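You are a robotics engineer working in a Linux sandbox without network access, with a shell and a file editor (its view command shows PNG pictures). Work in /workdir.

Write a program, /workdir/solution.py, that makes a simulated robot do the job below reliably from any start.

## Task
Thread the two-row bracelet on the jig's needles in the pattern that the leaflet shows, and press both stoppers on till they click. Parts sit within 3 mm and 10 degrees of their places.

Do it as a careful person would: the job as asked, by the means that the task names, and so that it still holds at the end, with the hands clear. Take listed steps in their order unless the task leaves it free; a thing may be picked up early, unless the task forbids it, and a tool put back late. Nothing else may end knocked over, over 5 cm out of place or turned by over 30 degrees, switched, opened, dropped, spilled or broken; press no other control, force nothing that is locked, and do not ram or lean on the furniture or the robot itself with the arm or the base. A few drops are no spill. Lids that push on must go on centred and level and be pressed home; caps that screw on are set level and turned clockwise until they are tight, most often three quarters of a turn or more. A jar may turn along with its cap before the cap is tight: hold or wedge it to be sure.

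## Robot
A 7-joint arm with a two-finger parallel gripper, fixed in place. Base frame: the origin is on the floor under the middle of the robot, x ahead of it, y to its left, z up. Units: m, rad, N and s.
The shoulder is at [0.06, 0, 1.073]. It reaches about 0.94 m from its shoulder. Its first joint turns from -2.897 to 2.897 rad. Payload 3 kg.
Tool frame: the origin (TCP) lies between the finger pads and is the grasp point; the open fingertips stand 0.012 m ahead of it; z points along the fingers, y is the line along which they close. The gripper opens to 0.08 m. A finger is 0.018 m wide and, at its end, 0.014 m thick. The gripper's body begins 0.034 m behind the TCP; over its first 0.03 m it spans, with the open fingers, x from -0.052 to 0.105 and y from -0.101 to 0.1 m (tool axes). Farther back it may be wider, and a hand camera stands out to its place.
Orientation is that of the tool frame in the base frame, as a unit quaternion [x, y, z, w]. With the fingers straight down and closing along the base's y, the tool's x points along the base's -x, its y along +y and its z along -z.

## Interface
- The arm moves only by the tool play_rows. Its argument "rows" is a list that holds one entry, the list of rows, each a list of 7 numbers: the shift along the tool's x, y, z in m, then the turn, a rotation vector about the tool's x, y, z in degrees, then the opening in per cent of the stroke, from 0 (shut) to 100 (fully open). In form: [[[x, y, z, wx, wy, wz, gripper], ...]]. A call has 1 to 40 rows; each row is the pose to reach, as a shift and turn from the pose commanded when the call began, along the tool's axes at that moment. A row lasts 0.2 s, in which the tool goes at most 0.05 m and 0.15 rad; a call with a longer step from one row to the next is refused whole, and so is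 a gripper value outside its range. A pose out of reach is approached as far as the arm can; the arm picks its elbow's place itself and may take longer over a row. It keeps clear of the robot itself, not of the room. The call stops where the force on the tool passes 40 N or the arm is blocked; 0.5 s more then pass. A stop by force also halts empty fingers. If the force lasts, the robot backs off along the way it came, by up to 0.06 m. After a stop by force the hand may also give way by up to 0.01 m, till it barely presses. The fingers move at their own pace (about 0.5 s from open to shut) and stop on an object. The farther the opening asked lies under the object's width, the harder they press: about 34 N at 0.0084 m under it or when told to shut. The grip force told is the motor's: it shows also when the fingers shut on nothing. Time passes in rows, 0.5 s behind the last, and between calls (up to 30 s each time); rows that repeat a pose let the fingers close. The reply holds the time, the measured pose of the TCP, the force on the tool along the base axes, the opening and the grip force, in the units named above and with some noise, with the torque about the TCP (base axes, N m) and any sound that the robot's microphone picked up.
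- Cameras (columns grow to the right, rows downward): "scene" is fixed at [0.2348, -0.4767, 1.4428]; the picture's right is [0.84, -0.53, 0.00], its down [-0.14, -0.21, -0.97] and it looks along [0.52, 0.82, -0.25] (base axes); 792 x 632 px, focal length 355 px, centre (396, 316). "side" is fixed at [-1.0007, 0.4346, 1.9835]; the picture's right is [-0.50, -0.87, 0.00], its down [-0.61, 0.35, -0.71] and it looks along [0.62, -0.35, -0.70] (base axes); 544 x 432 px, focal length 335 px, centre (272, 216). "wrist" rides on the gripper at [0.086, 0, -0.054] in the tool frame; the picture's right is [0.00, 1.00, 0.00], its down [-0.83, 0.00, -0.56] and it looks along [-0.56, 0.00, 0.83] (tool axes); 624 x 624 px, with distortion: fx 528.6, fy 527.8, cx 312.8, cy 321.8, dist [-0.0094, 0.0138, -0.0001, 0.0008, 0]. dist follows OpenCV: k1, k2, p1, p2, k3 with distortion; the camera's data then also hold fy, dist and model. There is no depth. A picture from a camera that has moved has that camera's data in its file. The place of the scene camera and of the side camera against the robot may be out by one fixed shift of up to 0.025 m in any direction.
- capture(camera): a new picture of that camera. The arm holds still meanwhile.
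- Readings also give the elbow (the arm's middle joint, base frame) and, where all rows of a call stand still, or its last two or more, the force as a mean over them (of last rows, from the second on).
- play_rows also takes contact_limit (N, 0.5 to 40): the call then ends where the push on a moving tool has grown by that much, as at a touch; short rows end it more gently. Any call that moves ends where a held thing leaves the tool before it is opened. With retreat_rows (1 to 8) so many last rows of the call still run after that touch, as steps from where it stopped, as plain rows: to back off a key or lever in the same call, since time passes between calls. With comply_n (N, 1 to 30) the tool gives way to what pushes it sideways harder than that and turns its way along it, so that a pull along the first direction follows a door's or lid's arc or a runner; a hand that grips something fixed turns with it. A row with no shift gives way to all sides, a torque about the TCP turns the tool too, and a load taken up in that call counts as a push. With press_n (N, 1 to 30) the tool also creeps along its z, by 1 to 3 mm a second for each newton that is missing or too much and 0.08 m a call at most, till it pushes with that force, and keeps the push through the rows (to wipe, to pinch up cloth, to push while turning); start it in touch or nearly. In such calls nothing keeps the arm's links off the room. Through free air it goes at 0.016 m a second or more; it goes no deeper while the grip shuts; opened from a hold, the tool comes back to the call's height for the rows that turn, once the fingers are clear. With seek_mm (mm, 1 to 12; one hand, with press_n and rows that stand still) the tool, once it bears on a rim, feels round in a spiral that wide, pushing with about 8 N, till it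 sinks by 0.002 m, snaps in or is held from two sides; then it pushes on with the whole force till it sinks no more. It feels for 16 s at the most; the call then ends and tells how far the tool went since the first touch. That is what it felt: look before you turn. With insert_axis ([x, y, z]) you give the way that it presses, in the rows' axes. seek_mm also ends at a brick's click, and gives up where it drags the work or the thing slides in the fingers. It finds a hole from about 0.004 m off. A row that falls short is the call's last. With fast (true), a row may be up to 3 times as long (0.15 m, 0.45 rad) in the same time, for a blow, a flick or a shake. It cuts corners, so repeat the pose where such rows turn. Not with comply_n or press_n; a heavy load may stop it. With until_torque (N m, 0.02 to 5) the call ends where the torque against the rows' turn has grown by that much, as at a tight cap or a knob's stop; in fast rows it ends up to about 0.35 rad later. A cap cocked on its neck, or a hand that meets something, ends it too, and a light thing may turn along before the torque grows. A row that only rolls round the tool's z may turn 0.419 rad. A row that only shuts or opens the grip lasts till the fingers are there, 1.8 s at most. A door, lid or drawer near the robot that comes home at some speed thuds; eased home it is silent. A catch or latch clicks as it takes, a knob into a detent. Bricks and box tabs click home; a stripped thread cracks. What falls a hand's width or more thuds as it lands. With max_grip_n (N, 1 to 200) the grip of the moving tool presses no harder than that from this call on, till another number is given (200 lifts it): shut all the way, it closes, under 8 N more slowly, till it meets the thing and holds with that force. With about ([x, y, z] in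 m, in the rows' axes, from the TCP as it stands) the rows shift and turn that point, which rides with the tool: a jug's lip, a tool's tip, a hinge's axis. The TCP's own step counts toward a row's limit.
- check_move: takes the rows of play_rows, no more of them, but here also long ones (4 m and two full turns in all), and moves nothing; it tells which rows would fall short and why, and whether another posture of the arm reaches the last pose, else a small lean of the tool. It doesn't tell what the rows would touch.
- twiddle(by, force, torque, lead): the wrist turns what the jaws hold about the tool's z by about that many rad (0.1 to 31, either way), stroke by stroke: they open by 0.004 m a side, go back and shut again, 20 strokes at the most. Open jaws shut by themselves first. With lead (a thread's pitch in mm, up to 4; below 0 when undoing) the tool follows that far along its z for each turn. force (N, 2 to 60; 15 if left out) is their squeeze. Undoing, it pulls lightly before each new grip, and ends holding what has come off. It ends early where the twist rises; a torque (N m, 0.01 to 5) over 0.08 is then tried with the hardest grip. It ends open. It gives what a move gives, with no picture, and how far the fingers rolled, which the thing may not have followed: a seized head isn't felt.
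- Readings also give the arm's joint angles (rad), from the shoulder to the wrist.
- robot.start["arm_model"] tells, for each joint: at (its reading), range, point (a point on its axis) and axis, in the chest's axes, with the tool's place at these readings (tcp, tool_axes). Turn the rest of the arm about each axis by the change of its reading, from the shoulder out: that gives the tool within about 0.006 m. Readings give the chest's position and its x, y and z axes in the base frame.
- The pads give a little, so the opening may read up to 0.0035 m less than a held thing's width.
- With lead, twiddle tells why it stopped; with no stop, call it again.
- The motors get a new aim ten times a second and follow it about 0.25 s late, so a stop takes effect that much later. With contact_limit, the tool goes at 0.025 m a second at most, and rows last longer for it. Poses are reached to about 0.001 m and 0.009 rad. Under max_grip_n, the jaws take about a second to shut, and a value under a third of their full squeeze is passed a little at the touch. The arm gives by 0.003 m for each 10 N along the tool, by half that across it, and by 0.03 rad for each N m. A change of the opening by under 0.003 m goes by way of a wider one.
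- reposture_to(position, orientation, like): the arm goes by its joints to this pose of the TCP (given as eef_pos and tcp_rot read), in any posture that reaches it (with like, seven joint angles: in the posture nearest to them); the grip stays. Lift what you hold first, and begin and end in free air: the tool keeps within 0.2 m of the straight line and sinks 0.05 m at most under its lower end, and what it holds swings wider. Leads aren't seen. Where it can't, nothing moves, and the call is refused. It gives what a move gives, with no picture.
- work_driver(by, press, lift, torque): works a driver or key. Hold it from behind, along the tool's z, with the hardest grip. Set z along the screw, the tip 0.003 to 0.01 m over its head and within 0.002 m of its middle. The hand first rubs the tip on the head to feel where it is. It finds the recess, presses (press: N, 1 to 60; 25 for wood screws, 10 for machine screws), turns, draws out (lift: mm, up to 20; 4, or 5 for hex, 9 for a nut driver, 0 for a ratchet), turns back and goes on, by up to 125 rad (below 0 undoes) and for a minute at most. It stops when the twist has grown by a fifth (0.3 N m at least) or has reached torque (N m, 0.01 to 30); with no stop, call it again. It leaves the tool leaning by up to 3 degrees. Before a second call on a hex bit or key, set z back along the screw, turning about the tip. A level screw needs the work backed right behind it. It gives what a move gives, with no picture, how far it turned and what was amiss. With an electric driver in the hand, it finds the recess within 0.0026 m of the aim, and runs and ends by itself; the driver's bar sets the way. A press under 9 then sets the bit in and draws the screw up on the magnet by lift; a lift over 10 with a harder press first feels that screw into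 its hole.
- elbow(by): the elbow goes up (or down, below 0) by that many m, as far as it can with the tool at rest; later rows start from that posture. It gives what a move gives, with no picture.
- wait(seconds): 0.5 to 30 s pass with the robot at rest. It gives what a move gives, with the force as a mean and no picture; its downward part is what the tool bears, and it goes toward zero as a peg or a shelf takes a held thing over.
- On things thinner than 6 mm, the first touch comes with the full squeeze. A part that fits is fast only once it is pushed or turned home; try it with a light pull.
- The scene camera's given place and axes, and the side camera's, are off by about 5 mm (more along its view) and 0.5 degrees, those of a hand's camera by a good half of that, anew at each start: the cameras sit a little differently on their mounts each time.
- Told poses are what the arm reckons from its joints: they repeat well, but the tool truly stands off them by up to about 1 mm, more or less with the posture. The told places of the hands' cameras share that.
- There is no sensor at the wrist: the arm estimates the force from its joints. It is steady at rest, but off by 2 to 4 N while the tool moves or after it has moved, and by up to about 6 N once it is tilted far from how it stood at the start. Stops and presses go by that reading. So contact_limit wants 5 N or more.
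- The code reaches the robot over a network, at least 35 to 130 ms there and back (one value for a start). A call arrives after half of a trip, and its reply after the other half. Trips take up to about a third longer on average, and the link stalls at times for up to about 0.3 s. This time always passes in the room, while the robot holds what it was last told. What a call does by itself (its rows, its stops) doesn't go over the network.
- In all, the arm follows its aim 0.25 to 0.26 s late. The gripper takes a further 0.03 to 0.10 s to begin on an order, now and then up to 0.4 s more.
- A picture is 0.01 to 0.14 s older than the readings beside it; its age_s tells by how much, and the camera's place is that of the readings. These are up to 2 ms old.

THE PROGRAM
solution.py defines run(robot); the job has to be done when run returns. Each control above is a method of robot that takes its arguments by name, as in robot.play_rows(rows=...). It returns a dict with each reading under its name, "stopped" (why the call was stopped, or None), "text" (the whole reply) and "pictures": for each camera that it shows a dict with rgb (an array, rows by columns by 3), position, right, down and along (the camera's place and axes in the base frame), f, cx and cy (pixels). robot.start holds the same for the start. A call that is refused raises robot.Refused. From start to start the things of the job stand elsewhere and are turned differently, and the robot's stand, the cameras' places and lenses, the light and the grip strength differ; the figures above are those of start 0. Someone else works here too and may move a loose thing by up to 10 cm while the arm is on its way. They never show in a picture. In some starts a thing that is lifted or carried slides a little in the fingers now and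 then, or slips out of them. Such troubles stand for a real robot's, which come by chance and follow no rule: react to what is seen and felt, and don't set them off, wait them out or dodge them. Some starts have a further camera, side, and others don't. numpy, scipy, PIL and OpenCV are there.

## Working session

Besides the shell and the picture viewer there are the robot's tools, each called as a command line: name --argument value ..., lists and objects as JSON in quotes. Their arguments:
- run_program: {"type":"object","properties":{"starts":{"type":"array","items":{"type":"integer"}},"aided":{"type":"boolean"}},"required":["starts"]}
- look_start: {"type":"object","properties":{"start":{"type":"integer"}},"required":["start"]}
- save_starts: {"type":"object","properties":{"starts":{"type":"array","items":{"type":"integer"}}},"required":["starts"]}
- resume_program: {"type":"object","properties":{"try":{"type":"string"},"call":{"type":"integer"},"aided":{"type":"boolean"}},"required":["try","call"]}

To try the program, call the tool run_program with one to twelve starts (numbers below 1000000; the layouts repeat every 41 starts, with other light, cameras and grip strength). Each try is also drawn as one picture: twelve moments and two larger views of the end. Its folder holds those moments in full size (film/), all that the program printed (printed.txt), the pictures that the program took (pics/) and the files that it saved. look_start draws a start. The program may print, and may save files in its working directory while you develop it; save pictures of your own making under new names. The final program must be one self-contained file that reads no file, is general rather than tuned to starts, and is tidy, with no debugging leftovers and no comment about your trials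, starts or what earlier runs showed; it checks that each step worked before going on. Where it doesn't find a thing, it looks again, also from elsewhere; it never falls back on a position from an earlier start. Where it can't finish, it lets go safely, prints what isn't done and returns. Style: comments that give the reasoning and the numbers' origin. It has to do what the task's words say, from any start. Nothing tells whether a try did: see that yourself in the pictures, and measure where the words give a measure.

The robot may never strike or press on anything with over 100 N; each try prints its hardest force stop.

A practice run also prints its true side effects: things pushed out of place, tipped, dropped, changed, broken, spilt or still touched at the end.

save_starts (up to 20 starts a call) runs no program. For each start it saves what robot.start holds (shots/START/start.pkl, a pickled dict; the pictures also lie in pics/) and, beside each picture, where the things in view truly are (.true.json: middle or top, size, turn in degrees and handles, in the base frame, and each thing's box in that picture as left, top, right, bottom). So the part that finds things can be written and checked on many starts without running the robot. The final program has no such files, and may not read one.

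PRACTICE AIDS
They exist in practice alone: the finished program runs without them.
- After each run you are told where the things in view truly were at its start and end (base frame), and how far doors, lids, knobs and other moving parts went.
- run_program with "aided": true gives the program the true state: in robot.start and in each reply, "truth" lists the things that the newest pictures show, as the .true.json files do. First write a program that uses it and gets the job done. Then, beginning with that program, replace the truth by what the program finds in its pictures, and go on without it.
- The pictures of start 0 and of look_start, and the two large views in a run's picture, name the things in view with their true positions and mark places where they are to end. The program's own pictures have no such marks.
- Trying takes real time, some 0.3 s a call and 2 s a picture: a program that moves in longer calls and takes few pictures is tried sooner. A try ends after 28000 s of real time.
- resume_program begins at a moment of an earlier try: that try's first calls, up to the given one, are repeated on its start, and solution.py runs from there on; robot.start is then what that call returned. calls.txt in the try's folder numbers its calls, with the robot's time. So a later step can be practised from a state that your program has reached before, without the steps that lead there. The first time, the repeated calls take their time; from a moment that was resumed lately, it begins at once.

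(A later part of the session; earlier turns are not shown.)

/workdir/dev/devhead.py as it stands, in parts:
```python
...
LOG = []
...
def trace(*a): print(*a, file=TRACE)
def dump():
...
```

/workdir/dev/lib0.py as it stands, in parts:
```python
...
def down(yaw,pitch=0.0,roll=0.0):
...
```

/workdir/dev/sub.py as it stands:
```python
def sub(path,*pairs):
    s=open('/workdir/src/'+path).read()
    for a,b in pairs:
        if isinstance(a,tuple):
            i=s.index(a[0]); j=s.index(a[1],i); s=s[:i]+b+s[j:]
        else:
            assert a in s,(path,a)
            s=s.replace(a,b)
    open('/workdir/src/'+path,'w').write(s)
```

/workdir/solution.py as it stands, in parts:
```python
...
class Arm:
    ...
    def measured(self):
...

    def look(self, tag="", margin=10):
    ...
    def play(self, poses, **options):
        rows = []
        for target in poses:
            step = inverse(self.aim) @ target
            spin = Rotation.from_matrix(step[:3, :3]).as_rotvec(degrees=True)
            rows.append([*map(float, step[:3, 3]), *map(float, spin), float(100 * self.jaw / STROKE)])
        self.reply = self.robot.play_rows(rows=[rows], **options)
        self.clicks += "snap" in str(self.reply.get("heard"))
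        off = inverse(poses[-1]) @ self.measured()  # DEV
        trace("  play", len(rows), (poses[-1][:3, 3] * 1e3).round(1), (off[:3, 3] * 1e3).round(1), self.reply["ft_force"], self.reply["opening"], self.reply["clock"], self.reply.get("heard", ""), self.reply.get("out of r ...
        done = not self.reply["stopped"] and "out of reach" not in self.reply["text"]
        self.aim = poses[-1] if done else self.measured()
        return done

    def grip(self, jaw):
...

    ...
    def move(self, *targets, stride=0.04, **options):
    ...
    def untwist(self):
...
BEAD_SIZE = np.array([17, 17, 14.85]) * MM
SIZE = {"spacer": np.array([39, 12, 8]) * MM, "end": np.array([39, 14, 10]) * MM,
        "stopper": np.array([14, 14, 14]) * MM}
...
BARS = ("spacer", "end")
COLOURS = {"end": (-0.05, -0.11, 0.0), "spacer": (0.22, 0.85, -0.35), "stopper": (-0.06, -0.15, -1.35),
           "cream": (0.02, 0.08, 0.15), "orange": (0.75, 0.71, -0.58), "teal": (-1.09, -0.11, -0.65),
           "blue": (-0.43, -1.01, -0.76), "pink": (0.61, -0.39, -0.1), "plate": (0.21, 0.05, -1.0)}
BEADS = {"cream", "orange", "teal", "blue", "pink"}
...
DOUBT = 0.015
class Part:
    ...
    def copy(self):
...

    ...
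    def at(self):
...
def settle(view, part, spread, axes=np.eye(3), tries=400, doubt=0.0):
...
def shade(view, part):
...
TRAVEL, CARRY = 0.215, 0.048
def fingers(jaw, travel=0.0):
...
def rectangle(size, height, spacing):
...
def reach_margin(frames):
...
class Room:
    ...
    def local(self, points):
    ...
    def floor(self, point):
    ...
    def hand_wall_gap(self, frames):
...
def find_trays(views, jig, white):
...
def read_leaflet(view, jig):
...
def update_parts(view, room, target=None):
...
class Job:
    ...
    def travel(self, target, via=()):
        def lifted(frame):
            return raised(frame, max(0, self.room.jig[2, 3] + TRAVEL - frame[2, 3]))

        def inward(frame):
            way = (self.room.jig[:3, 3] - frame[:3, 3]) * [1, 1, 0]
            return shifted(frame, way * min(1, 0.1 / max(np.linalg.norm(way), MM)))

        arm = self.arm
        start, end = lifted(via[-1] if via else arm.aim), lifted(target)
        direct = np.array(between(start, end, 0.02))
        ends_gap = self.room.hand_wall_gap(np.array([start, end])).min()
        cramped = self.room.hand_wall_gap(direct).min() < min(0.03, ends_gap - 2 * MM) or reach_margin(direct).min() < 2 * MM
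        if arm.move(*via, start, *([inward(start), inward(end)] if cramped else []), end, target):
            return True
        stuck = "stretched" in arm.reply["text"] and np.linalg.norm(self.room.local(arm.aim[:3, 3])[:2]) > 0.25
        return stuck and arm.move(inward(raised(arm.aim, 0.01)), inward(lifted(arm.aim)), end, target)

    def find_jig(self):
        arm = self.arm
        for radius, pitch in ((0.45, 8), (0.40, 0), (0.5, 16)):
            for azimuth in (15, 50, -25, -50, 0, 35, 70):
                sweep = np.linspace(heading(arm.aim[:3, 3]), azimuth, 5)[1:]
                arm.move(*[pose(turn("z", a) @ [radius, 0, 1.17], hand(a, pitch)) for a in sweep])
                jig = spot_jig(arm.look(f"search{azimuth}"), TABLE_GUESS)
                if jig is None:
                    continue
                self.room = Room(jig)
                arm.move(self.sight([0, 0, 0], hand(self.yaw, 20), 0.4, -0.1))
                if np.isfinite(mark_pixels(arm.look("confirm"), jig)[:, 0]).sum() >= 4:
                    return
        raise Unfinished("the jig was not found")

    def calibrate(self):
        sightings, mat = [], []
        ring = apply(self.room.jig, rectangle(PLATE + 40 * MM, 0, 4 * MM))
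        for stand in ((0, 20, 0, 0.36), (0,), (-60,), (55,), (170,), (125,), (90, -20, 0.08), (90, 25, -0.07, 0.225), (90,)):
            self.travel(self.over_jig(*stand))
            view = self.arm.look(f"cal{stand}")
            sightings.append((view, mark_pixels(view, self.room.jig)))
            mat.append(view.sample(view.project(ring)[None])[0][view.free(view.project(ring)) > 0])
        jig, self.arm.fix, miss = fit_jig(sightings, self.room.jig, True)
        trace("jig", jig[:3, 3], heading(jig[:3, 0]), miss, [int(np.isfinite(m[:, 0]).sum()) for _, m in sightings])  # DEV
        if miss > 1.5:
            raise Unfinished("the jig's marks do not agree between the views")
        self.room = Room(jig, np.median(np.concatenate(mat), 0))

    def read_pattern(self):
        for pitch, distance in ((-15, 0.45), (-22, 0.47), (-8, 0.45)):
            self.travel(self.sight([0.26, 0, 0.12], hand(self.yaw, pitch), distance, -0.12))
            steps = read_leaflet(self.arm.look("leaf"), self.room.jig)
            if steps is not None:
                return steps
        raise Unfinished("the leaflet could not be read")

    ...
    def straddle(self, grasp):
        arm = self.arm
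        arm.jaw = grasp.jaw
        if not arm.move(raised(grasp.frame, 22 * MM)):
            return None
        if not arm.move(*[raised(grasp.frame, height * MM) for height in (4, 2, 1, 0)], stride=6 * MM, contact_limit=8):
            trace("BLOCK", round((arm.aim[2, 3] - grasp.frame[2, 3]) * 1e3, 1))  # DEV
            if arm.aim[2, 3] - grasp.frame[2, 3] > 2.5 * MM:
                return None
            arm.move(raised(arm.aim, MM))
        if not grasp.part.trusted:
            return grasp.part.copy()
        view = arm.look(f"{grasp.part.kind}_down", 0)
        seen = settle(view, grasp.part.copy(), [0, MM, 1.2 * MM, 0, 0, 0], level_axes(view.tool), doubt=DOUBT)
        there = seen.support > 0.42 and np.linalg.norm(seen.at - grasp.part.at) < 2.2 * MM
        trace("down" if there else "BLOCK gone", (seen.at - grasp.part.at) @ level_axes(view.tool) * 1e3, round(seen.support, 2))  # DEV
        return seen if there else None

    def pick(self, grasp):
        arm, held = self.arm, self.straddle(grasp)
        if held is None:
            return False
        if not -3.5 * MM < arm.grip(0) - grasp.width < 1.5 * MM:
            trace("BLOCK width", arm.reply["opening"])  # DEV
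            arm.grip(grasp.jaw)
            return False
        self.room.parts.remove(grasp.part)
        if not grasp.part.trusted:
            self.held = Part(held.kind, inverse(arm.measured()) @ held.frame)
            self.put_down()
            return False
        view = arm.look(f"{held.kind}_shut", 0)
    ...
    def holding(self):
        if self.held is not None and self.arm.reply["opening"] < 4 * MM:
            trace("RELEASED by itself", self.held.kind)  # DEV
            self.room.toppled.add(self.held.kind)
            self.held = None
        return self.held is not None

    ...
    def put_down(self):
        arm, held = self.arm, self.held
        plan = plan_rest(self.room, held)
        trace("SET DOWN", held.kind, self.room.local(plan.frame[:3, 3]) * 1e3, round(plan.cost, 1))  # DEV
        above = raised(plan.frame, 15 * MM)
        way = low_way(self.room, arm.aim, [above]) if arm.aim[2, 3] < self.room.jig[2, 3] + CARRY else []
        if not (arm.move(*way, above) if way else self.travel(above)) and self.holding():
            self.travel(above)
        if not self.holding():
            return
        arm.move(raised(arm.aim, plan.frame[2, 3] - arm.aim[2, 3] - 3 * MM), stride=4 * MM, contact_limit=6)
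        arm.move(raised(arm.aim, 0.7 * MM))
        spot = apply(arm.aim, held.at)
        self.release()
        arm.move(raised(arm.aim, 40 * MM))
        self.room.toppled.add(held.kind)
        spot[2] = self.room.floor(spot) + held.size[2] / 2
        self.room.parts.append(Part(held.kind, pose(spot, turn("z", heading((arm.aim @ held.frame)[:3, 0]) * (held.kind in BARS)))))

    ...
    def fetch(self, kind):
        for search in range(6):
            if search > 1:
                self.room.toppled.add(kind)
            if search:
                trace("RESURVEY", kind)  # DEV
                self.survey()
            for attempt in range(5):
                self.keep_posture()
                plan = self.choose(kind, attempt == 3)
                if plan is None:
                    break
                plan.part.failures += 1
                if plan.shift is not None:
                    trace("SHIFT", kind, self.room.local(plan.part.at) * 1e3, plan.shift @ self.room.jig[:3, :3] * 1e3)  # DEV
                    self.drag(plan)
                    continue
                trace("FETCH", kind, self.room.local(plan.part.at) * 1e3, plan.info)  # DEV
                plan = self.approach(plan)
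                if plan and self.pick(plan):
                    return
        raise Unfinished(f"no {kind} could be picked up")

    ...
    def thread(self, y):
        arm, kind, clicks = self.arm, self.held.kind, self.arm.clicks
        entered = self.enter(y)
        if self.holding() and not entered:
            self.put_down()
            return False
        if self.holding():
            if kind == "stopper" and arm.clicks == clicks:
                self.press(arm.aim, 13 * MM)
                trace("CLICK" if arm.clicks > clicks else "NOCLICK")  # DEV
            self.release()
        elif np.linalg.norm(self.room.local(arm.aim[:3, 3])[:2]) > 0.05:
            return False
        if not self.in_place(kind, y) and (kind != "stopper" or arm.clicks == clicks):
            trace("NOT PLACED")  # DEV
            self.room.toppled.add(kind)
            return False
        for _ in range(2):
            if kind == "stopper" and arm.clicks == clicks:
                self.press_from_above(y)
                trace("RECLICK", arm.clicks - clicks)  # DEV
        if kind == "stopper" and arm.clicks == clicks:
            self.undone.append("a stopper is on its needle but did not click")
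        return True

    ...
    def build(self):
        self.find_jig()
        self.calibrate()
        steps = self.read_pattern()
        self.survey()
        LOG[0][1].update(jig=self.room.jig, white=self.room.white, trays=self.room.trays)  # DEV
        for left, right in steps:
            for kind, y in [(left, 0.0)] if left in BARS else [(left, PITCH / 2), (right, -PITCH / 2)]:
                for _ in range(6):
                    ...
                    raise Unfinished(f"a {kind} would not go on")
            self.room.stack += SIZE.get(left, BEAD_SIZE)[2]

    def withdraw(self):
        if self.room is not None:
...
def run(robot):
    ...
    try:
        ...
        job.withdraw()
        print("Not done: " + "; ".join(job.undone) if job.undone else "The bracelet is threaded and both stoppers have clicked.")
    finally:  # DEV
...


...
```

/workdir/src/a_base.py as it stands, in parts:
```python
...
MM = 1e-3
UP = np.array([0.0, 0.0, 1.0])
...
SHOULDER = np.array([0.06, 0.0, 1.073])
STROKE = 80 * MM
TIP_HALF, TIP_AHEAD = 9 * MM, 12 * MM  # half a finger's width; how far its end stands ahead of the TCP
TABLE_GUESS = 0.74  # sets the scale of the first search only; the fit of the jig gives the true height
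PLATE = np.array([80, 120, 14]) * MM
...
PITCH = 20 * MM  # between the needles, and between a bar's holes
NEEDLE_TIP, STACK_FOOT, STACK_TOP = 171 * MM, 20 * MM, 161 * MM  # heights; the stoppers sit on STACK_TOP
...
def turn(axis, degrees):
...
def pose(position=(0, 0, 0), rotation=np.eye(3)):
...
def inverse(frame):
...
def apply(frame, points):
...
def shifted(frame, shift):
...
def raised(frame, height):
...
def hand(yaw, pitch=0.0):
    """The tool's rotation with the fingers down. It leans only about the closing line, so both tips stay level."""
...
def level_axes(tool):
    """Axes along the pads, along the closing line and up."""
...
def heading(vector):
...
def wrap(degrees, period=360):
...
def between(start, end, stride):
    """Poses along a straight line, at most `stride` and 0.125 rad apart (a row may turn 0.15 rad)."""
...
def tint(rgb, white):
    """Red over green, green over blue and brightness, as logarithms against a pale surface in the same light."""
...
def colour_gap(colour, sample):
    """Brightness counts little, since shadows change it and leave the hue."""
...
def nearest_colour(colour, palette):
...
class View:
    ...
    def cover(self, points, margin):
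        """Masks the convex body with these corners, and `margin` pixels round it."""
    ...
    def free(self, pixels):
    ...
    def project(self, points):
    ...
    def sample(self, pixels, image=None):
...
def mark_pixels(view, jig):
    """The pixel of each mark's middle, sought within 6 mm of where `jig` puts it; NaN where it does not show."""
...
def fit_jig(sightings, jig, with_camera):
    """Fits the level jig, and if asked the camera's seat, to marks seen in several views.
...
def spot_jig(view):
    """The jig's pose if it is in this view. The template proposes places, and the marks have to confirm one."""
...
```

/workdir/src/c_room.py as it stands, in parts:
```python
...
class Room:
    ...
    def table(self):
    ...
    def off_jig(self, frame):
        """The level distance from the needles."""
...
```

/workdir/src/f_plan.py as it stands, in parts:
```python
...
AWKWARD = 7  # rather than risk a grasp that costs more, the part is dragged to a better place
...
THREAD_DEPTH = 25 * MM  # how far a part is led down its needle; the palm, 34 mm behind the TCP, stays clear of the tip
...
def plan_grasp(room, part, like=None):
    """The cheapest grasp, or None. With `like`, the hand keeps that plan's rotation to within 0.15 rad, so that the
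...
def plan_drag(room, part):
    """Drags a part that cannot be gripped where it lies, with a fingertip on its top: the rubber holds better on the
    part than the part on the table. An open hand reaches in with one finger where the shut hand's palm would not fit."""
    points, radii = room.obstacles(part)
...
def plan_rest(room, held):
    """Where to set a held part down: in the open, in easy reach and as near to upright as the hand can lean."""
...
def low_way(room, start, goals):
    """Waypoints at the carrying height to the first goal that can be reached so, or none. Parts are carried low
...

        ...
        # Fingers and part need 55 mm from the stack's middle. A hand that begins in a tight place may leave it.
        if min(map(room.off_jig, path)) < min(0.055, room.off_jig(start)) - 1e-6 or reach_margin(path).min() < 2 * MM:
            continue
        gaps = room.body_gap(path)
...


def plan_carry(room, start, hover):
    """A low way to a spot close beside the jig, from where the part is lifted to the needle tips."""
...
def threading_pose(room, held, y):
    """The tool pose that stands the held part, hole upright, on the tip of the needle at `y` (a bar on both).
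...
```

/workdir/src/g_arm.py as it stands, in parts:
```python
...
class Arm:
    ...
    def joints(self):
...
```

```bash
cd /workdir && python - <<'E'
exec(open('dev/sub.py').read())
sub('f_plan.py',('''        if min(map(room.off_jig, path)) < min(0.055, room.off_jig(start)) - 1e-6 or reach_margin(path).min() < 2 * MM:
''','''        distances = [room.off_jig(frame) for frame in path]
        if min(distances) < min(0.055, distances[0]) or reach_margin(path).min() < 2 * MM:
'''))
E
cat > src/h_job.py <<'E'


# ---------------------------------------------------------------------------------------------------------------------
# The job

LOOK_HEIGHT = 100 * MM  # from this far over a grasp, the camera sees the part and its neighbours past the fingers
TOUCH, BUMP = 6, 8  # contact limits in N; the force reading is off by up to 4 N while the tool moves
PRESS = 28  # N; a stopper clicks under 20 N, and the robot's own stop is at 40 N


class Unfinished(Exception):
    """The job cannot go on; the message tells why."""


class Job:
    """`held` is the part in the fingers, with its pose in the tool frame. `middles` collects where along the closing
    line the camera has seen held parts, which is where the fingers truly meet."""

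    def __init__(self, robot):
        self.arm, self.room, self.held = Arm(robot), None, None
        self.surveys, self.middles, self.undone = 0, [], []

    # Getting about

    def over_jig(self, yaw, pitch=0, back=0.0, height=TRAVEL):
        yaw += self.room.yaw
        return pose(apply(self.room.jig, UP * height) + back * hand(yaw)[:, 0], hand(yaw, pitch))

    def sight(self, point, rotation, distance, row=-0.1):
        """The tool pose that shows a point of the jig frame from this distance, `row` focal lengths below the
        picture's middle. The fingers cover the picture's lower part."""
        mount = self.arm.mount
        ray = rotation @ mount[:3, :3] @ [0, row, 1] / np.hypot(row, 1)
        return pose(apply(self.room.jig, point) - distance * ray - rotation @ mount[:3, 3], rotation)

    def rest(self):
        """A pose over the jig with the 0.2 m of free air all round that a change of posture may need."""
        azimuth = heading(self.room.jig[:3, 3] - SHOULDER)
        return pose(SHOULDER * [1, 1, 0] + turn("z", azimuth) @ [0.51, 0, self.room.table + 0.34], hand(azimuth, 20))

    def cross(self, target, via=()):
        """Through `via`, then up, across above the needles and down. Near a wall or the end of the arm's reach, the
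        hand first draws in toward the jig and turns there."""
        arm, room = self.arm, self.room

        def lifted(frame):
            return raised(frame, max(0, room.table + TRAVEL - frame[2, 3]))

        def inward(frame):
            way = (room.jig[:3, 3] - frame[:3, 3]) * [1, 1, 0]
            return shifted(frame, way * min(1, 0.1 / max(np.linalg.norm(way), MM)))

        start, end = lifted(via[-1] if via else arm.aim), lifted(target)
        direct = np.array(between(start, end, 0.02))
        wanted = min(0.03, room.hand_wall_gap(np.array([start, end])).min() - 2 * MM)
        cramped = room.hand_wall_gap(direct).min() < wanted or reach_margin(direct).min() < 2 * MM
        if arm.move(*via, start, *([inward(start), inward(end)] if cramped else []), end, target):
            return True
        # A stretched arm cannot rise straight up; far from the needles it may rise at a slant.
        stuck = "stretched" in arm.reply["text"] and room.off_jig(arm.aim) > 0.25
        return stuck and arm.move(inward(raised(arm.aim, 0.01)), inward(lifted(arm.aim)), end, target)

    def straighten(self):
        """The arm picks its own posture, and twists when it works close to its base. This undoes that."""
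        arm, rest = self.arm, self.rest()
        if not self.cross(rest):
            arm.move(raised(arm.aim, rest[2, 3] - arm.aim[2, 3]))
        if arm.aim[2, 3] > rest[2, 3] - 0.05:
            arm.untwist(rest)

    def travel(self, target, via=()):
        """Tells whether the hand has arrived, with room left in the first joint (which ends at 2.897 rad)."""
        arrived = self.cross(target, via)
        if abs(self.arm.joints[0]) < 2.75:
            return arrived
        trace("CORNERED", self.arm.joints)  # DEV
        self.straighten()
        return self.cross(target)

    # Getting to know the table

    def find_jig(self):
        """Sweeps the camera round the front of the robot, high over everything, till the jig shows twice."""
        arm = self.arm
        for radius, pitch in ((0.45, 8), (0.40, 0), (0.5, 16)):
            for azimuth in (15, 50, -25, -50, 0, 35, 70):
                sweep = np.linspace(heading(arm.aim[:3, 3]), azimuth, 5)[1:]
                arm.move(*[pose(turn("z", a) @ [radius, 0, TABLE_GUESS + 0.43], hand(a, pitch)) for a in sweep])
                jig = spot_jig(arm.look())
                if jig is None:
                    continue
                self.room = Room(jig)
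                arm.move(self.sight([0, 0, 0], hand(self.room.yaw, 20), 0.4))
                if np.isfinite(mark_pixels(arm.look(), jig)[:, 0]).sum() >= 4:
                    return
                self.room = None
        raise Unfinished("the jig was not found")

    def calibrate(self):
        """The camera's told seat is off by some 3 mm. Seen from several yaws, leans and heights, the marks give both
        that error and the needles' place. The mat round the plate gives the colour of the light."""
        sightings, mat = [], []
        ring = apply(self.room.jig, rectangle(PLATE + 40 * MM, 0, 4 * MM))
        for stand in ((0, 20, 0, 0.36), (0,), (-60,), (55,), (170,), (125,), (90, -20, 0.08), (90, 25, -0.07, 0.225),
                      (90,)):
            self.travel(self.over_jig(*stand))
            view = self.arm.look()
            sightings.append((view, mark_pixels(view, self.room.jig)))
            mat.append(view.sample(view.project(ring)[None])[0][view.free(view.project(ring)) > 0])
        jig, self.arm.fix, miss = fit_jig(sightings, self.room.jig, True)
        trace("jig", jig[:3, 3], heading(jig[:3, 0]), miss, [int(np.isfinite(m[:, 0]).sum()) for _, m in sightings])  # DEV
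        if miss > 1.5:
            raise Unfinished("the jig's marks do not agree between the views")
        self.room = Room(jig, np.median(np.concatenate(mat), 0))

    def read_pattern(self):
        """Looks at the leaflet's middle from far enough to see all of it, and if need be from other angles."""
        for pitch, distance in ((-15, 0.45), (-22, 0.47), (-8, 0.45)):
            self.travel(self.sight([0.26, 0, 0.12], hand(self.room.yaw, pitch), distance, -0.12))
            steps = read_leaflet(self.arm.look(), self.room.jig)
            if steps is not None:
                return steps
        raise Unfinished("the leaflet could not be read")

    def survey(self):
        """Maps trays and parts from five overlapping views along the table. Each further survey looks from other
        places, and also round the foot of the stack."""
        room, views = self.room, []
        x, shift = ((-0.015, 0), (0.03, 0.07), (-0.06, -0.07))[self.surveys % 3]
        self.surveys += 1
        self.arm.jaw = STROKE
        for y in np.linspace(-0.38, 0.38, 5) + shift:
            # The camera leans 34 degrees in the hand, so the first pitch that fits looks down most steeply.
            stands = np.array([self.sight([x, y, 0], hand(room.yaw, pitch), 0.39) for pitch in (24, 16, 8, 0, -8, -16)])
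            fit = (reach_margin(stands) > 0.01) & (room.hand_wall_gap(stands) > 0.02)
            if fit.any():
                self.travel(stands[fit.argmax()])
                views.append(self.arm.look())
        for yaw in (-60, 125) if self.surveys > 1 else ():
            self.travel(self.over_jig(yaw))
            views.append(self.arm.look())
        trays = find_trays(views, room.jig, room.white)
        room.trays = trays if len(trays) >= len(room.trays) else room.trays
        for view in views:
            update_parts(view, room)

    def check(self, part):
        """Looks from where the hand is; tells whether the part is still there."""
        update_parts(self.arm.look(3), self.room, part)
        trace("seen", part in self.room.parts, self.room.local(part.at) * 1e3, round(part.support, 2), round(part.bore, 2), part.upright)  # DEV
        return part in self.room.parts

    # Fetching a part

    def drag(self, plan):
        arm, part, planned = self.arm, plan.part, plan.part.at.copy()
        arm.jaw = plan.jaw
        if not self.travel(raised(plan.frame, 70 * MM)) or not self.check(part):
            return
        touch = shifted(plan.frame, part.at - planned)
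        if np.linalg.norm(part.at - planned) > 6 * MM or not arm.move(raised(touch, 20 * MM)):
            return
        arm.move(raised(touch, -4 * MM), stride=3 * MM, contact_limit=TOUCH)
        if -3.5 * MM < arm.aim[2, 3] - touch[2, 3] < 6 * MM:  # it has touched, and at the height of the part's top
            pressed = raised(arm.aim, -1.5 * MM)  # 5 N more, by the arm's give
            arm.play([pressed])
            arm.move(shifted(pressed, plan.shift), stride=5 * MM, contact_limit=20)
            part.at[:] += 0.85 * (arm.aim[:3, 3] - pressed[:3, 3]) * [1, 1, 0]  # it lags a little behind the finger
            part.failures = 0
        arm.move(raised(arm.aim, 70 * MM))
        self.check(part)

    def approach(self, grasp):
        """Goes over the part and plans the grasp anew from that close view; None if it is gone or out of reach."""
        self.arm.jaw = grasp.jaw
        if not self.travel(raised(grasp.frame, LOOK_HEIGHT)) or not self.check(grasp.part):
            return None
        grasp = plan_grasp(self.room, grasp.part, grasp)
        trace("plan", grasp.info if grasp else "REPLAN")  # DEV
        return grasp

    def straddle(self, grasp):
        """Lowers the open fingers round the part. Returns it as seen between them, or None if it is not there."""
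        arm = self.arm
        arm.jaw = grasp.jaw
        if not arm.move(raised(grasp.frame, 22 * MM)):  # just over the tallest part
            return None
        # The last rows are short, so that the lagging arm does not overshoot on to the floor.
        steps = [raised(grasp.frame, height * MM) for height in (4, 2, 1, 0)]
        if not arm.move(*steps, stride=6 * MM, contact_limit=BUMP):
            trace("BLOCK", round((arm.aim[2, 3] - grasp.frame[2, 3]) * 1e3, 1))  # DEV
            if arm.aim[2, 3] - grasp.frame[2, 3] > 2.5 * MM:  # a finger stands on something; lower, it is the floor
                return None
            arm.move(raised(arm.aim, MM))
        if not grasp.part.trusted:
            return grasp.part.copy()
        # Along the pads, the view from above was the better one. This one adds the height and the closing line.
        view = arm.look(0)
        seen = settle(view, grasp.part.copy(), [0, MM, 1.2 * MM, 0, 0, 0], level_axes(view.tool), doubt=DOUBT)
        there = seen.support > 0.42 and np.linalg.norm(seen.at - grasp.part.at) < 2.2 * MM
        trace("down" if there else "BLOCK gone", (seen.at - grasp.part.at) @ level_axes(view.tool) * 1e3, round(seen.support, 2))  # DEV
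        return seen if there else None

    def measure_held(self, part, endwise):
        """Finds how the part, still on the table, sits in the shut fingers. Closing centres it between the pads and
        squares a bar; a bar may also creep along them, and a round part may ride up."""
        view = self.arm.look(0)
        axes = level_axes(view.tool)
        part.at[:] += axes[:, 1] * (np.median(self.middles or 0) - axes[:, 1] @ (part.at - view.tool[:3, 3]))
        before = part.at.copy()  # DEV
        if part.kind in BARS:
            skew = 0 if endwise else wrap(heading(axes[:, 0]) - heading(part.frame[:3, 0]), 180)
            part.frame[:3, :3] = turn("z", skew) @ part.frame[:3, :3]
            settle(view, part, [1.2 * MM, 0.3 * MM, 0, 0, 0, 0.08 * endwise], axes)
        else:  # a black stopper shows no edge against the black pads, so it is taken to be in their middle
            settle(view, part, [0, 0.3 * MM * (part.kind in BEADS), 2 * MM, 0, 0, 0], axes, doubt=DOUBT)
        self.held = Part(part.kind, inverse(view.tool) @ part.frame)
        if part.kind != "stopper":
            self.middles.append(self.held.at[1])
        LOG[-1][1]["held"] = self.held.frame.copy()  # DEV
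        trace("shut", self.held.at * 1e3, "moved", (part.at - before) @ axes * 1e3, round(part.support, 2), round(part.bore, 2))  # DEV

    def pick(self, grasp):
        """Tells whether the part is now in the fingers and ready for its needle."""
        arm, part = self.arm, self.straddle(grasp)
        if part is None:
            return False
        if not -3.5 * MM < arm.grip(0) - grasp.width < 1.5 * MM:  # the pads give by up to 3.5 mm
            trace("BLOCK width", arm.opening)  # DEV
            arm.grip(grasp.jaw)
            return False
        self.room.parts.remove(grasp.part)
        if grasp.part.trusted:
            self.measure_held(part, grasp.width > 30 * MM)
        else:
            self.held = Part(part.kind, inverse(arm.measured()) @ part.frame)
            self.put_down()
        return self.held is not None

    def holding(self):
        """Whether the part is still there. The thinnest is 8 mm, so fingers under half of that have lost it."""
        if self.held is not None and self.arm.opening < 4 * MM:
            trace("RELEASED by itself", self.held.kind)  # DEV
            self.room.toppled.add(self.held.kind)
            self.held = None
        return self.held is not None

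    def release(self):
        self.arm.grip(self.arm.opening + 10 * MM)
        self.held = None

    def put_down(self):
        """Sets the held part on a free spot, feeling for the table."""
        arm, room, held = self.arm, self.room, self.held
        plan = plan_rest(room, held)
        trace("SET DOWN", held.kind, room.local(plan.frame[:3, 3]) * 1e3, round(plan.cost, 1))  # DEV
        above = raised(plan.frame, 15 * MM)
        way = low_way(room, arm.aim, [above]) if arm.aim[2, 3] < room.table + CARRY else []
        if not (arm.move(*way, above) if way else self.travel(above)) and self.holding():
            self.travel(above)
        if not self.holding():
            return
        arm.move(raised(arm.aim, plan.frame[2, 3] - arm.aim[2, 3] - 3 * MM), stride=4 * MM, contact_limit=TOUCH)
        arm.move(raised(arm.aim, 0.7 * MM))  # a part that is pressed down while the fingers open shoots away
        spot = apply(arm.aim, held.at)
        yaw = heading((arm.aim @ held.frame)[:3, 0]) if held.kind in BARS else 0
        self.release()
        arm.move(raised(arm.aim, 40 * MM))
        spot[2] = room.floor(spot) + held.size[2] / 2
        room.parts.append(Part(held.kind, pose(spot, turn("z", yaw))))
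        room.toppled.add(held.kind)

    def choose(self, kind, prefer_grasp):
        """The cheapest grasp or drag on any part of this kind, or None."""
        parts = [part for part in self.room.parts if part.kind == kind]
        plans = list(filter(None, (plan_grasp(self.room, part) for part in parts)))
        for plan in plans:
            plan.cost += 3 * plan.part.failures
        if all(plan.cost > AWKWARD for plan in plans) and not (plans and prefer_grasp):
            plans += filter(None, (plan_drag(self.room, part) for part in parts))
        return min(plans, key=lambda plan: plan.cost, default=None)

    def fetch(self, kind):
        """Gets a part of this kind into the fingers. If none is found, the table is surveyed again, from the second
        time on also for parts that have fallen over."""
        for search in range(6):
            if search > 1:
                self.room.toppled.add(kind)
            if search:
                trace("RESURVEY", kind)  # DEV
                self.survey()
            for attempt in range(5):
                if abs(self.arm.joints[2]) > 0.9:  # the plans take the elbow to be up, with the third joint near 0
                    self.straighten()
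                plan = self.choose(kind, prefer_grasp=attempt == 3)  # three drags may have brought nothing
                if plan is None:
                    break
                plan.part.failures += 1
                if plan.shift is not None:
                    trace("SHIFT", kind, self.room.local(plan.part.at) * 1e3, plan.shift @ self.room.jig[:3, :3] * 1e3)  # DEV
                    self.drag(plan)
                    continue
                trace("FETCH", kind, self.room.local(plan.part.at) * 1e3, plan.info)  # DEV
                plan = self.approach(plan)
                if plan and self.pick(plan):
                    return
        raise Unfinished(f"no {kind} part could be picked up")

    # Threading

    def follow_slide(self):
        """Looks whether the part has slid down in the fingers, or a bar has swung. Changes within the error of that
        look (1.3 mm, 0.06 rad) are ignored, as the first measurement had the table to go by."""
        held, view = self.held, self.arm.look(0)
        LOG[-1][1]["held"] = held.frame.copy()  # DEV
        spread = [0, 0, 2.5 * MM, 0, 0.04 * (held.kind in BARS), 0]
        seen = settle(view, Part(held.kind, view.tool @ held.frame), spread, level_axes(view.tool), doubt=DOUBT)
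        now = inverse(view.tool) @ seen.frame
        swing = Rotation.from_matrix(now[:3, :3] @ held.frame[:3, :3].T).magnitude()
        trace("above", (now[:3, 3] - held.at) * 1e3, round(np.degrees(swing), 1))  # DEV
        if np.linalg.norm(now[:3, 3] - held.at) > 1.3 * MM or swing > 0.06:
            trace("SLID")  # DEV
            held.frame = now

    def enter(self, y):
        """Carries the held part over its needle and leads it down; tells whether the needle went in. If not, it is
        tried again, at last to either side along the pads, where the part's place is known least well."""
        arm, room, held = self.arm, self.room, self.held
        depth = min(THREAD_DEPTH, NEEDLE_TIP - room.stack - 2.5 * MM)
        for attempt, shift in enumerate(np.array([0, 0, 1.5, -1.5]) * MM):
            hover = raised(threading_pose(room, held, y), 8 * MM)
            nearby = np.linalg.norm(arm.aim[:3, 3] - hover[:3, 3]) < 0.02 and arm.aim[2, 3] > hover[2, 3] - 4 * MM
            via = plan_carry(room, arm.aim, hover) if attempt == 0 else []
            trace("carry", room.local(via[-1][:3, 3]) * 1e3 if via else None)  # DEV
            arrived = nearby or self.travel(hover, via)
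            if not self.holding():
                return False
            if not arrived:
                continue
            self.follow_slide()
            level = threading_pose(room, held, y)
            level = shifted(level, shift * level_axes(level)[:, 0])
            if not arm.move(raised(level, 3 * MM)):
                continue
            arm.move(raised(level, -depth), stride=4 * MM, contact_limit=BUMP)
            if level[2, 3] - arm.aim[2, 3] > 4.5 * MM:  # more than a miss can pass by the give of arm and pads
                return True
            trace("MISS", round(shift * 1e3, 1), round((level[2, 3] - arm.aim[2, 3]) * 1e3, 1))  # DEV
            arm.move(raised(level, 8 * MM))
        return False

    def press(self, reach):
        """Goes down a millimetre (3 N, by the arm's give) at a time till it clicks, then takes the load off."""
        arm, start, clicks = self.arm, self.arm.aim, self.arm.clicks
        for depth in np.arange(MM, reach, MM):
            if not arm.play([raised(start, -depth)]) or arm.clicks > clicks or arm.reply["ft_force"][2] > PRESS:
                break
        arm.play([raised(arm.aim, max(0, arm.measured()[2, 3] - arm.aim[2, 3]))])

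    def press_from_above(self, y):
        """Presses a stopper with the shut fingertips, for when it slides in the grip before it clicks."""
        arm, room = self.arm, self.room
        top = apply(room.jig, [0, y, room.stack + SIZE["stopper"][2] + MM])
        touch = pose(top + UP * TIP_AHEAD, hand(room.yaw + 90))
        arm.move(raised(arm.aim, 25 * MM))
        arm.jaw = 0
        if self.travel(raised(touch, 12 * MM)):
            arm.move(raised(touch, -2 * MM), stride=3 * MM, contact_limit=TOUCH)
            self.press(11 * MM)

    def in_place(self, kind, y):
        """Looks from the front, and if need be from two more sides, for the part on top of the stack."""
        arm, room = self.arm, self.room
        arm.move(raised(arm.aim, max(0, room.table + TRAVEL - arm.aim[2, 3])))
        arm.jaw = STROKE
        distance = 0.16 + 0.8 * (STACK_TOP - room.stack)  # the nearest that keeps the fingers above the needles
        for yaw, pitch in ((0, -15), (30, 0), (-30, -5)):
            self.travel(self.sight([0, 0, room.stack], hand(room.yaw + yaw, pitch), distance))
            view = arm.look()
            part = Part(kind, room.jig @ pose([0, y, room.stack + SIZE.get(kind, BEAD_SIZE)[2] / 2], turn("z", 90)))
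            LOG[-1][1]["part"] = part.frame.copy()  # DEV
            height, part.holes = part.at[2], []  # the needles hide the holes
            settle(view, part, [0, 0.5 * MM, 1.2 * MM, 0, 0, 0], room.jig[:3, :3], doubt=DOUBT)
            colour = tint(shade(view, part), room.white)
            coloured = colour_gap(colour, COLOURS[kind]) < 0.45 or nearest_colour(colour, COLOURS) == kind
            trace("placed", kind, round((part.at[2] - height) * 1e3, 1), round(part.support, 2), round(colour_gap(colour, COLOURS[kind]), 2))  # DEV
            if part.support > 0.38 and coloured and abs(part.at[2] - height) < 3.5 * MM:  # under half the thinnest part
                return True
        return False

    def thread(self, y):
        """Puts the held part on the needle at `y`; tells whether it is on. Beads and bars slide down by themselves
        when let go; a stopper is pressed till its click is heard."""
        arm, kind, clicks = self.arm, self.held.kind, self.arm.clicks

        def unclicked():
            return kind == "stopper" and arm.clicks == clicks

        entered = self.enter(y)
        if self.holding() and not entered:
            self.put_down()
            return False
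        if self.holding():
            if unclicked():
                self.press(13 * MM)
                trace("CLICK" if arm.clicks > clicks else "NOCLICK")  # DEV
            self.release()
        elif self.room.off_jig(arm.aim) > 0.05:  # lost on the way; lost over the needles, it may have gone on
            return False
        if not self.in_place(kind, y) and (kind != "stopper" or unclicked()):
            trace("NOT PLACED")  # DEV
            self.room.toppled.add(kind)
            return False
        for _ in range(2):
            if unclicked():
                self.press_from_above(y)
                trace("RECLICK", arm.clicks - clicks)  # DEV
        if unclicked():
            self.undone.append("a stopper is on its needle but did not click")
        return True

    def build(self):
        self.find_jig()
        self.calibrate()
        steps = self.read_pattern()
        self.survey()
        LOG[0][1].update(jig=self.room.jig, white=self.room.white, trays=self.room.trays)  # DEV
        for number, (left, right) in enumerate(steps, 2):
            self.panel = number
            for kind, y in [(left, 0.0)] if left in BARS else [(left, PITCH / 2), (right, -PITCH / 2)]:
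                for _ in range(6):
                    self.fetch(kind)
                    if self.thread(y):
                        break
                    self.survey()  # a fallen part may also have knocked others aside
                else:
                    raise Unfinished(f"the {kind} part would not go on its needle")
            self.room.stack += SIZE.get(left, BEAD_SIZE)[2]

    def withdraw(self):
        """Sets down whatever is still held and lifts the hand clear."""
        if self.room is not None:
            if self.holding():
                self.put_down()
            self.travel(self.rest())


def run(robot):
    job = Job(robot)
    try:
        job.build()
    except (Unfinished, robot.Refused) as reason:
        job.undone.append(f"the leaflet's steps from number {job.panel} on, because {reason}")
    job.withdraw()
    if job.undone:
        print("Not done: " + "; ".join(job.undone))
    else:
        print("The bracelet is threaded as the leaflet shows, and both stoppers have clicked.")
E
python - <<'E'
exec(open('/workdir/dev/sub.py').read())
sub('h_job.py',
('''    line the camera has seen held parts, which is where the fingers truly meet."""''','''    line the camera has seen held parts, which is where the fingers truly meet. `panel` is the leaflet's step at hand."""'''),
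('''        self.surveys, self.middles, self.undone = 0, [], []
''','''        self.panel, self.surveys, self.middles, self.undone = 2, 0, [], []
'''),
('''        for number, (left, right) in enumerate(steps, 2):
            self.panel = number
''','''        for left, right in steps:
'''),
('''            self.room.stack += SIZE.get(left, BEAD_SIZE)[2]
''','''            self.room.stack += SIZE.get(left, BEAD_SIZE)[2]
            self.panel += 1
'''))
E
cat > dev/devtail.py <<'E'


_run = run
def run(robot):
    try:
        _run(robot)
    finally:
        dump()
E
cat > dev/mk.sh <<'E'
cd /workdir; cat src/a_base.py dev/devhead.py src/[b-z]_*.py dev/devtail.py > solution.py; python -m py_compile solution.py
E
cat > dev/final.sh <<'E'
cd /workdir; cat src/[a-z]_*.py | grep -v '# DEV$' > ${1:-solution.py}; python -m py_compile ${1:-solution.py}
E
cat dev/mkx.sh; sh dev/final.sh dev/final.py; awk 'length>120{print FILENAME": "FNR": "length}' dev/final.py; wc dev/final.py; python -m pyflakes dev/final.py 2>&1 | head; ls src
```

```text
cd /workdir; cat src/a_base.py dev/devhead.py src/[b-z]_*.py dev/restore.py - > solution.py; python -m py_compile solution.py
dev/final.py: 924: 121
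dev/final.py: 1127: 121
 1542 11094 82599 dev/final.py
python3.13: No module named pyflakes
a_base.py
b_see.py
c_room.py
d_leaf.py
e_find.py
f_plan.py
g_arm.py
h_job.py
```

```bash
cd /workdir && python - <<'E'
exec(open('/workdir/dev/sub.py').read())
sub('f_plan.py',('''part than the part on the table. An open hand reaches in with one finger where the shut hand's palm would not fit."""''','''part than the part on the table. An open hand gets one finger in where the shut hand's palm would not fit."""'''))
sub('h_job.py',('''which is where the fingers truly meet. `panel` is the leaflet's step at hand."""''','''which is where the fingers truly meet. `panel` is the leaflet's step."""'''))
E
cat > dev/cmp.py <<'E'
import glob,sys,pickle
def load(d):
    ns={'trace':lambda *a:None}
    for f in sorted(glob.glob(d+'/*.py')): exec(compile(open(f).read(),f,'exec'),ns)
    return ns
O,N=load('dev/src030'),load('src')
import numpy as np,cv2
for run in sys.argv[1:]:
    L=pickle.load(open(run+'/log.pkl','rb'))
    for t,r in L:
        p=r['pictures']['wrist']; p['rgb']=cv2.imdecode(p['rgb'],1)
    out=[]
    for M in (O,N):
        def view(r,margin=10):
            v=M['View'](r['pictures']['wrist'],r['fix']); v.tool=r['aim']
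            for b in M['box_corners'](M['fingers'](r['opening'])): v.cover(M['apply'](v.tool,b),margin)
            return v
        res=[]
        v=[view(r) for t,r in L if t.startswith('search')][-1]
        j=M['spot_jig'](v,0.74) if M is O else M['spot_jig'](v); res.append(j.ravel())
        s=[(view(r),) for t,r in L if t.startswith('cal')]; s=[(v,M['mark_pixels'](v,j)) for v, in s]
        jig,fix,miss=M['fit_jig'](s,j,True); res.append(np.r_[jig.ravel(),fix.ravel(),miss])
        room=M['Room'](L[0][1]['jig'],L[0][1]['white'])
        res.append(str(M['read_leaflet']([view(r) for t,r in L if t.startswith('leaf')][0],room.jig)))
        vs=[view(r) for t,r in L if t.startswith('sur')][:5]
        room.trays=M['find_trays'](vs,room.jig,room.white); res.append(np.ravel(room.trays))
        for v in vs: M['update_parts'](v,room)
        res.append(np.ravel([p.frame for p in room.parts]))
        g=[M['plan_grasp'](room,p) for p in room.parts]
        res.append(np.concatenate([np.r_[x.frame.ravel(),x.cost,x.jaw] if x else [0] for x in g]))
        d=M['plan_drag'](room,room.parts[0]); res.append(np.r_[d.frame.ravel(),d.cost,d.shift] if d else [0])
        th=[]
        for x in [x for x in g if x][:6]:
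            held=M['Part'](x.part.kind,M['inverse'](x.frame)@x.part.frame)
            t=M['threading_pose'](room,held,0.01); th+= [t.ravel(),np.ravel(M['plan_carry'](room,x.frame,t))]
        th.append(M['plan_rest'](room,held).frame.ravel())
        res.append(np.concatenate(th))
        out.append(res)
    print(run,[a==b if isinstance(a,str) else (float('%.1g'%abs(np.array(a)-b).max()) if len(a)==len(b) else 'LEN') for a,b in zip(*out)])
E
python dev/cmp.py runs/025_start23 runs/025_start6 runs/023_start2 runs/024_start20
```

```text
runs/025_start23 [6e-12, 4e-09, True, 0.0, 6e-17, 4e-15, 0.0, 0.0]
runs/025_start6 [5e-10, 2e-09, True, 0.0, 1e-16, 2e-16, 0.0, 1e-16]
runs/023_start2 [2e-11, 2e-09, True, 0.0, 1e-16, 1e-16, 0.0, 0.0]
runs/024_start20 [0.0, 2e-10, True, 0.0, 1e-16, 1e-14, 0.0, 0.0]
```

```bash
cd /workdir && python - <<'E'
exec(open('/workdir/dev/sub.py').read())
sub('h_job.py',('''  # a part that is pressed down while the fingers open shoots away''','''  # takes the load off before the fingers open'''))
E
sh dev/mk.sh
```

```text
(no output)
```

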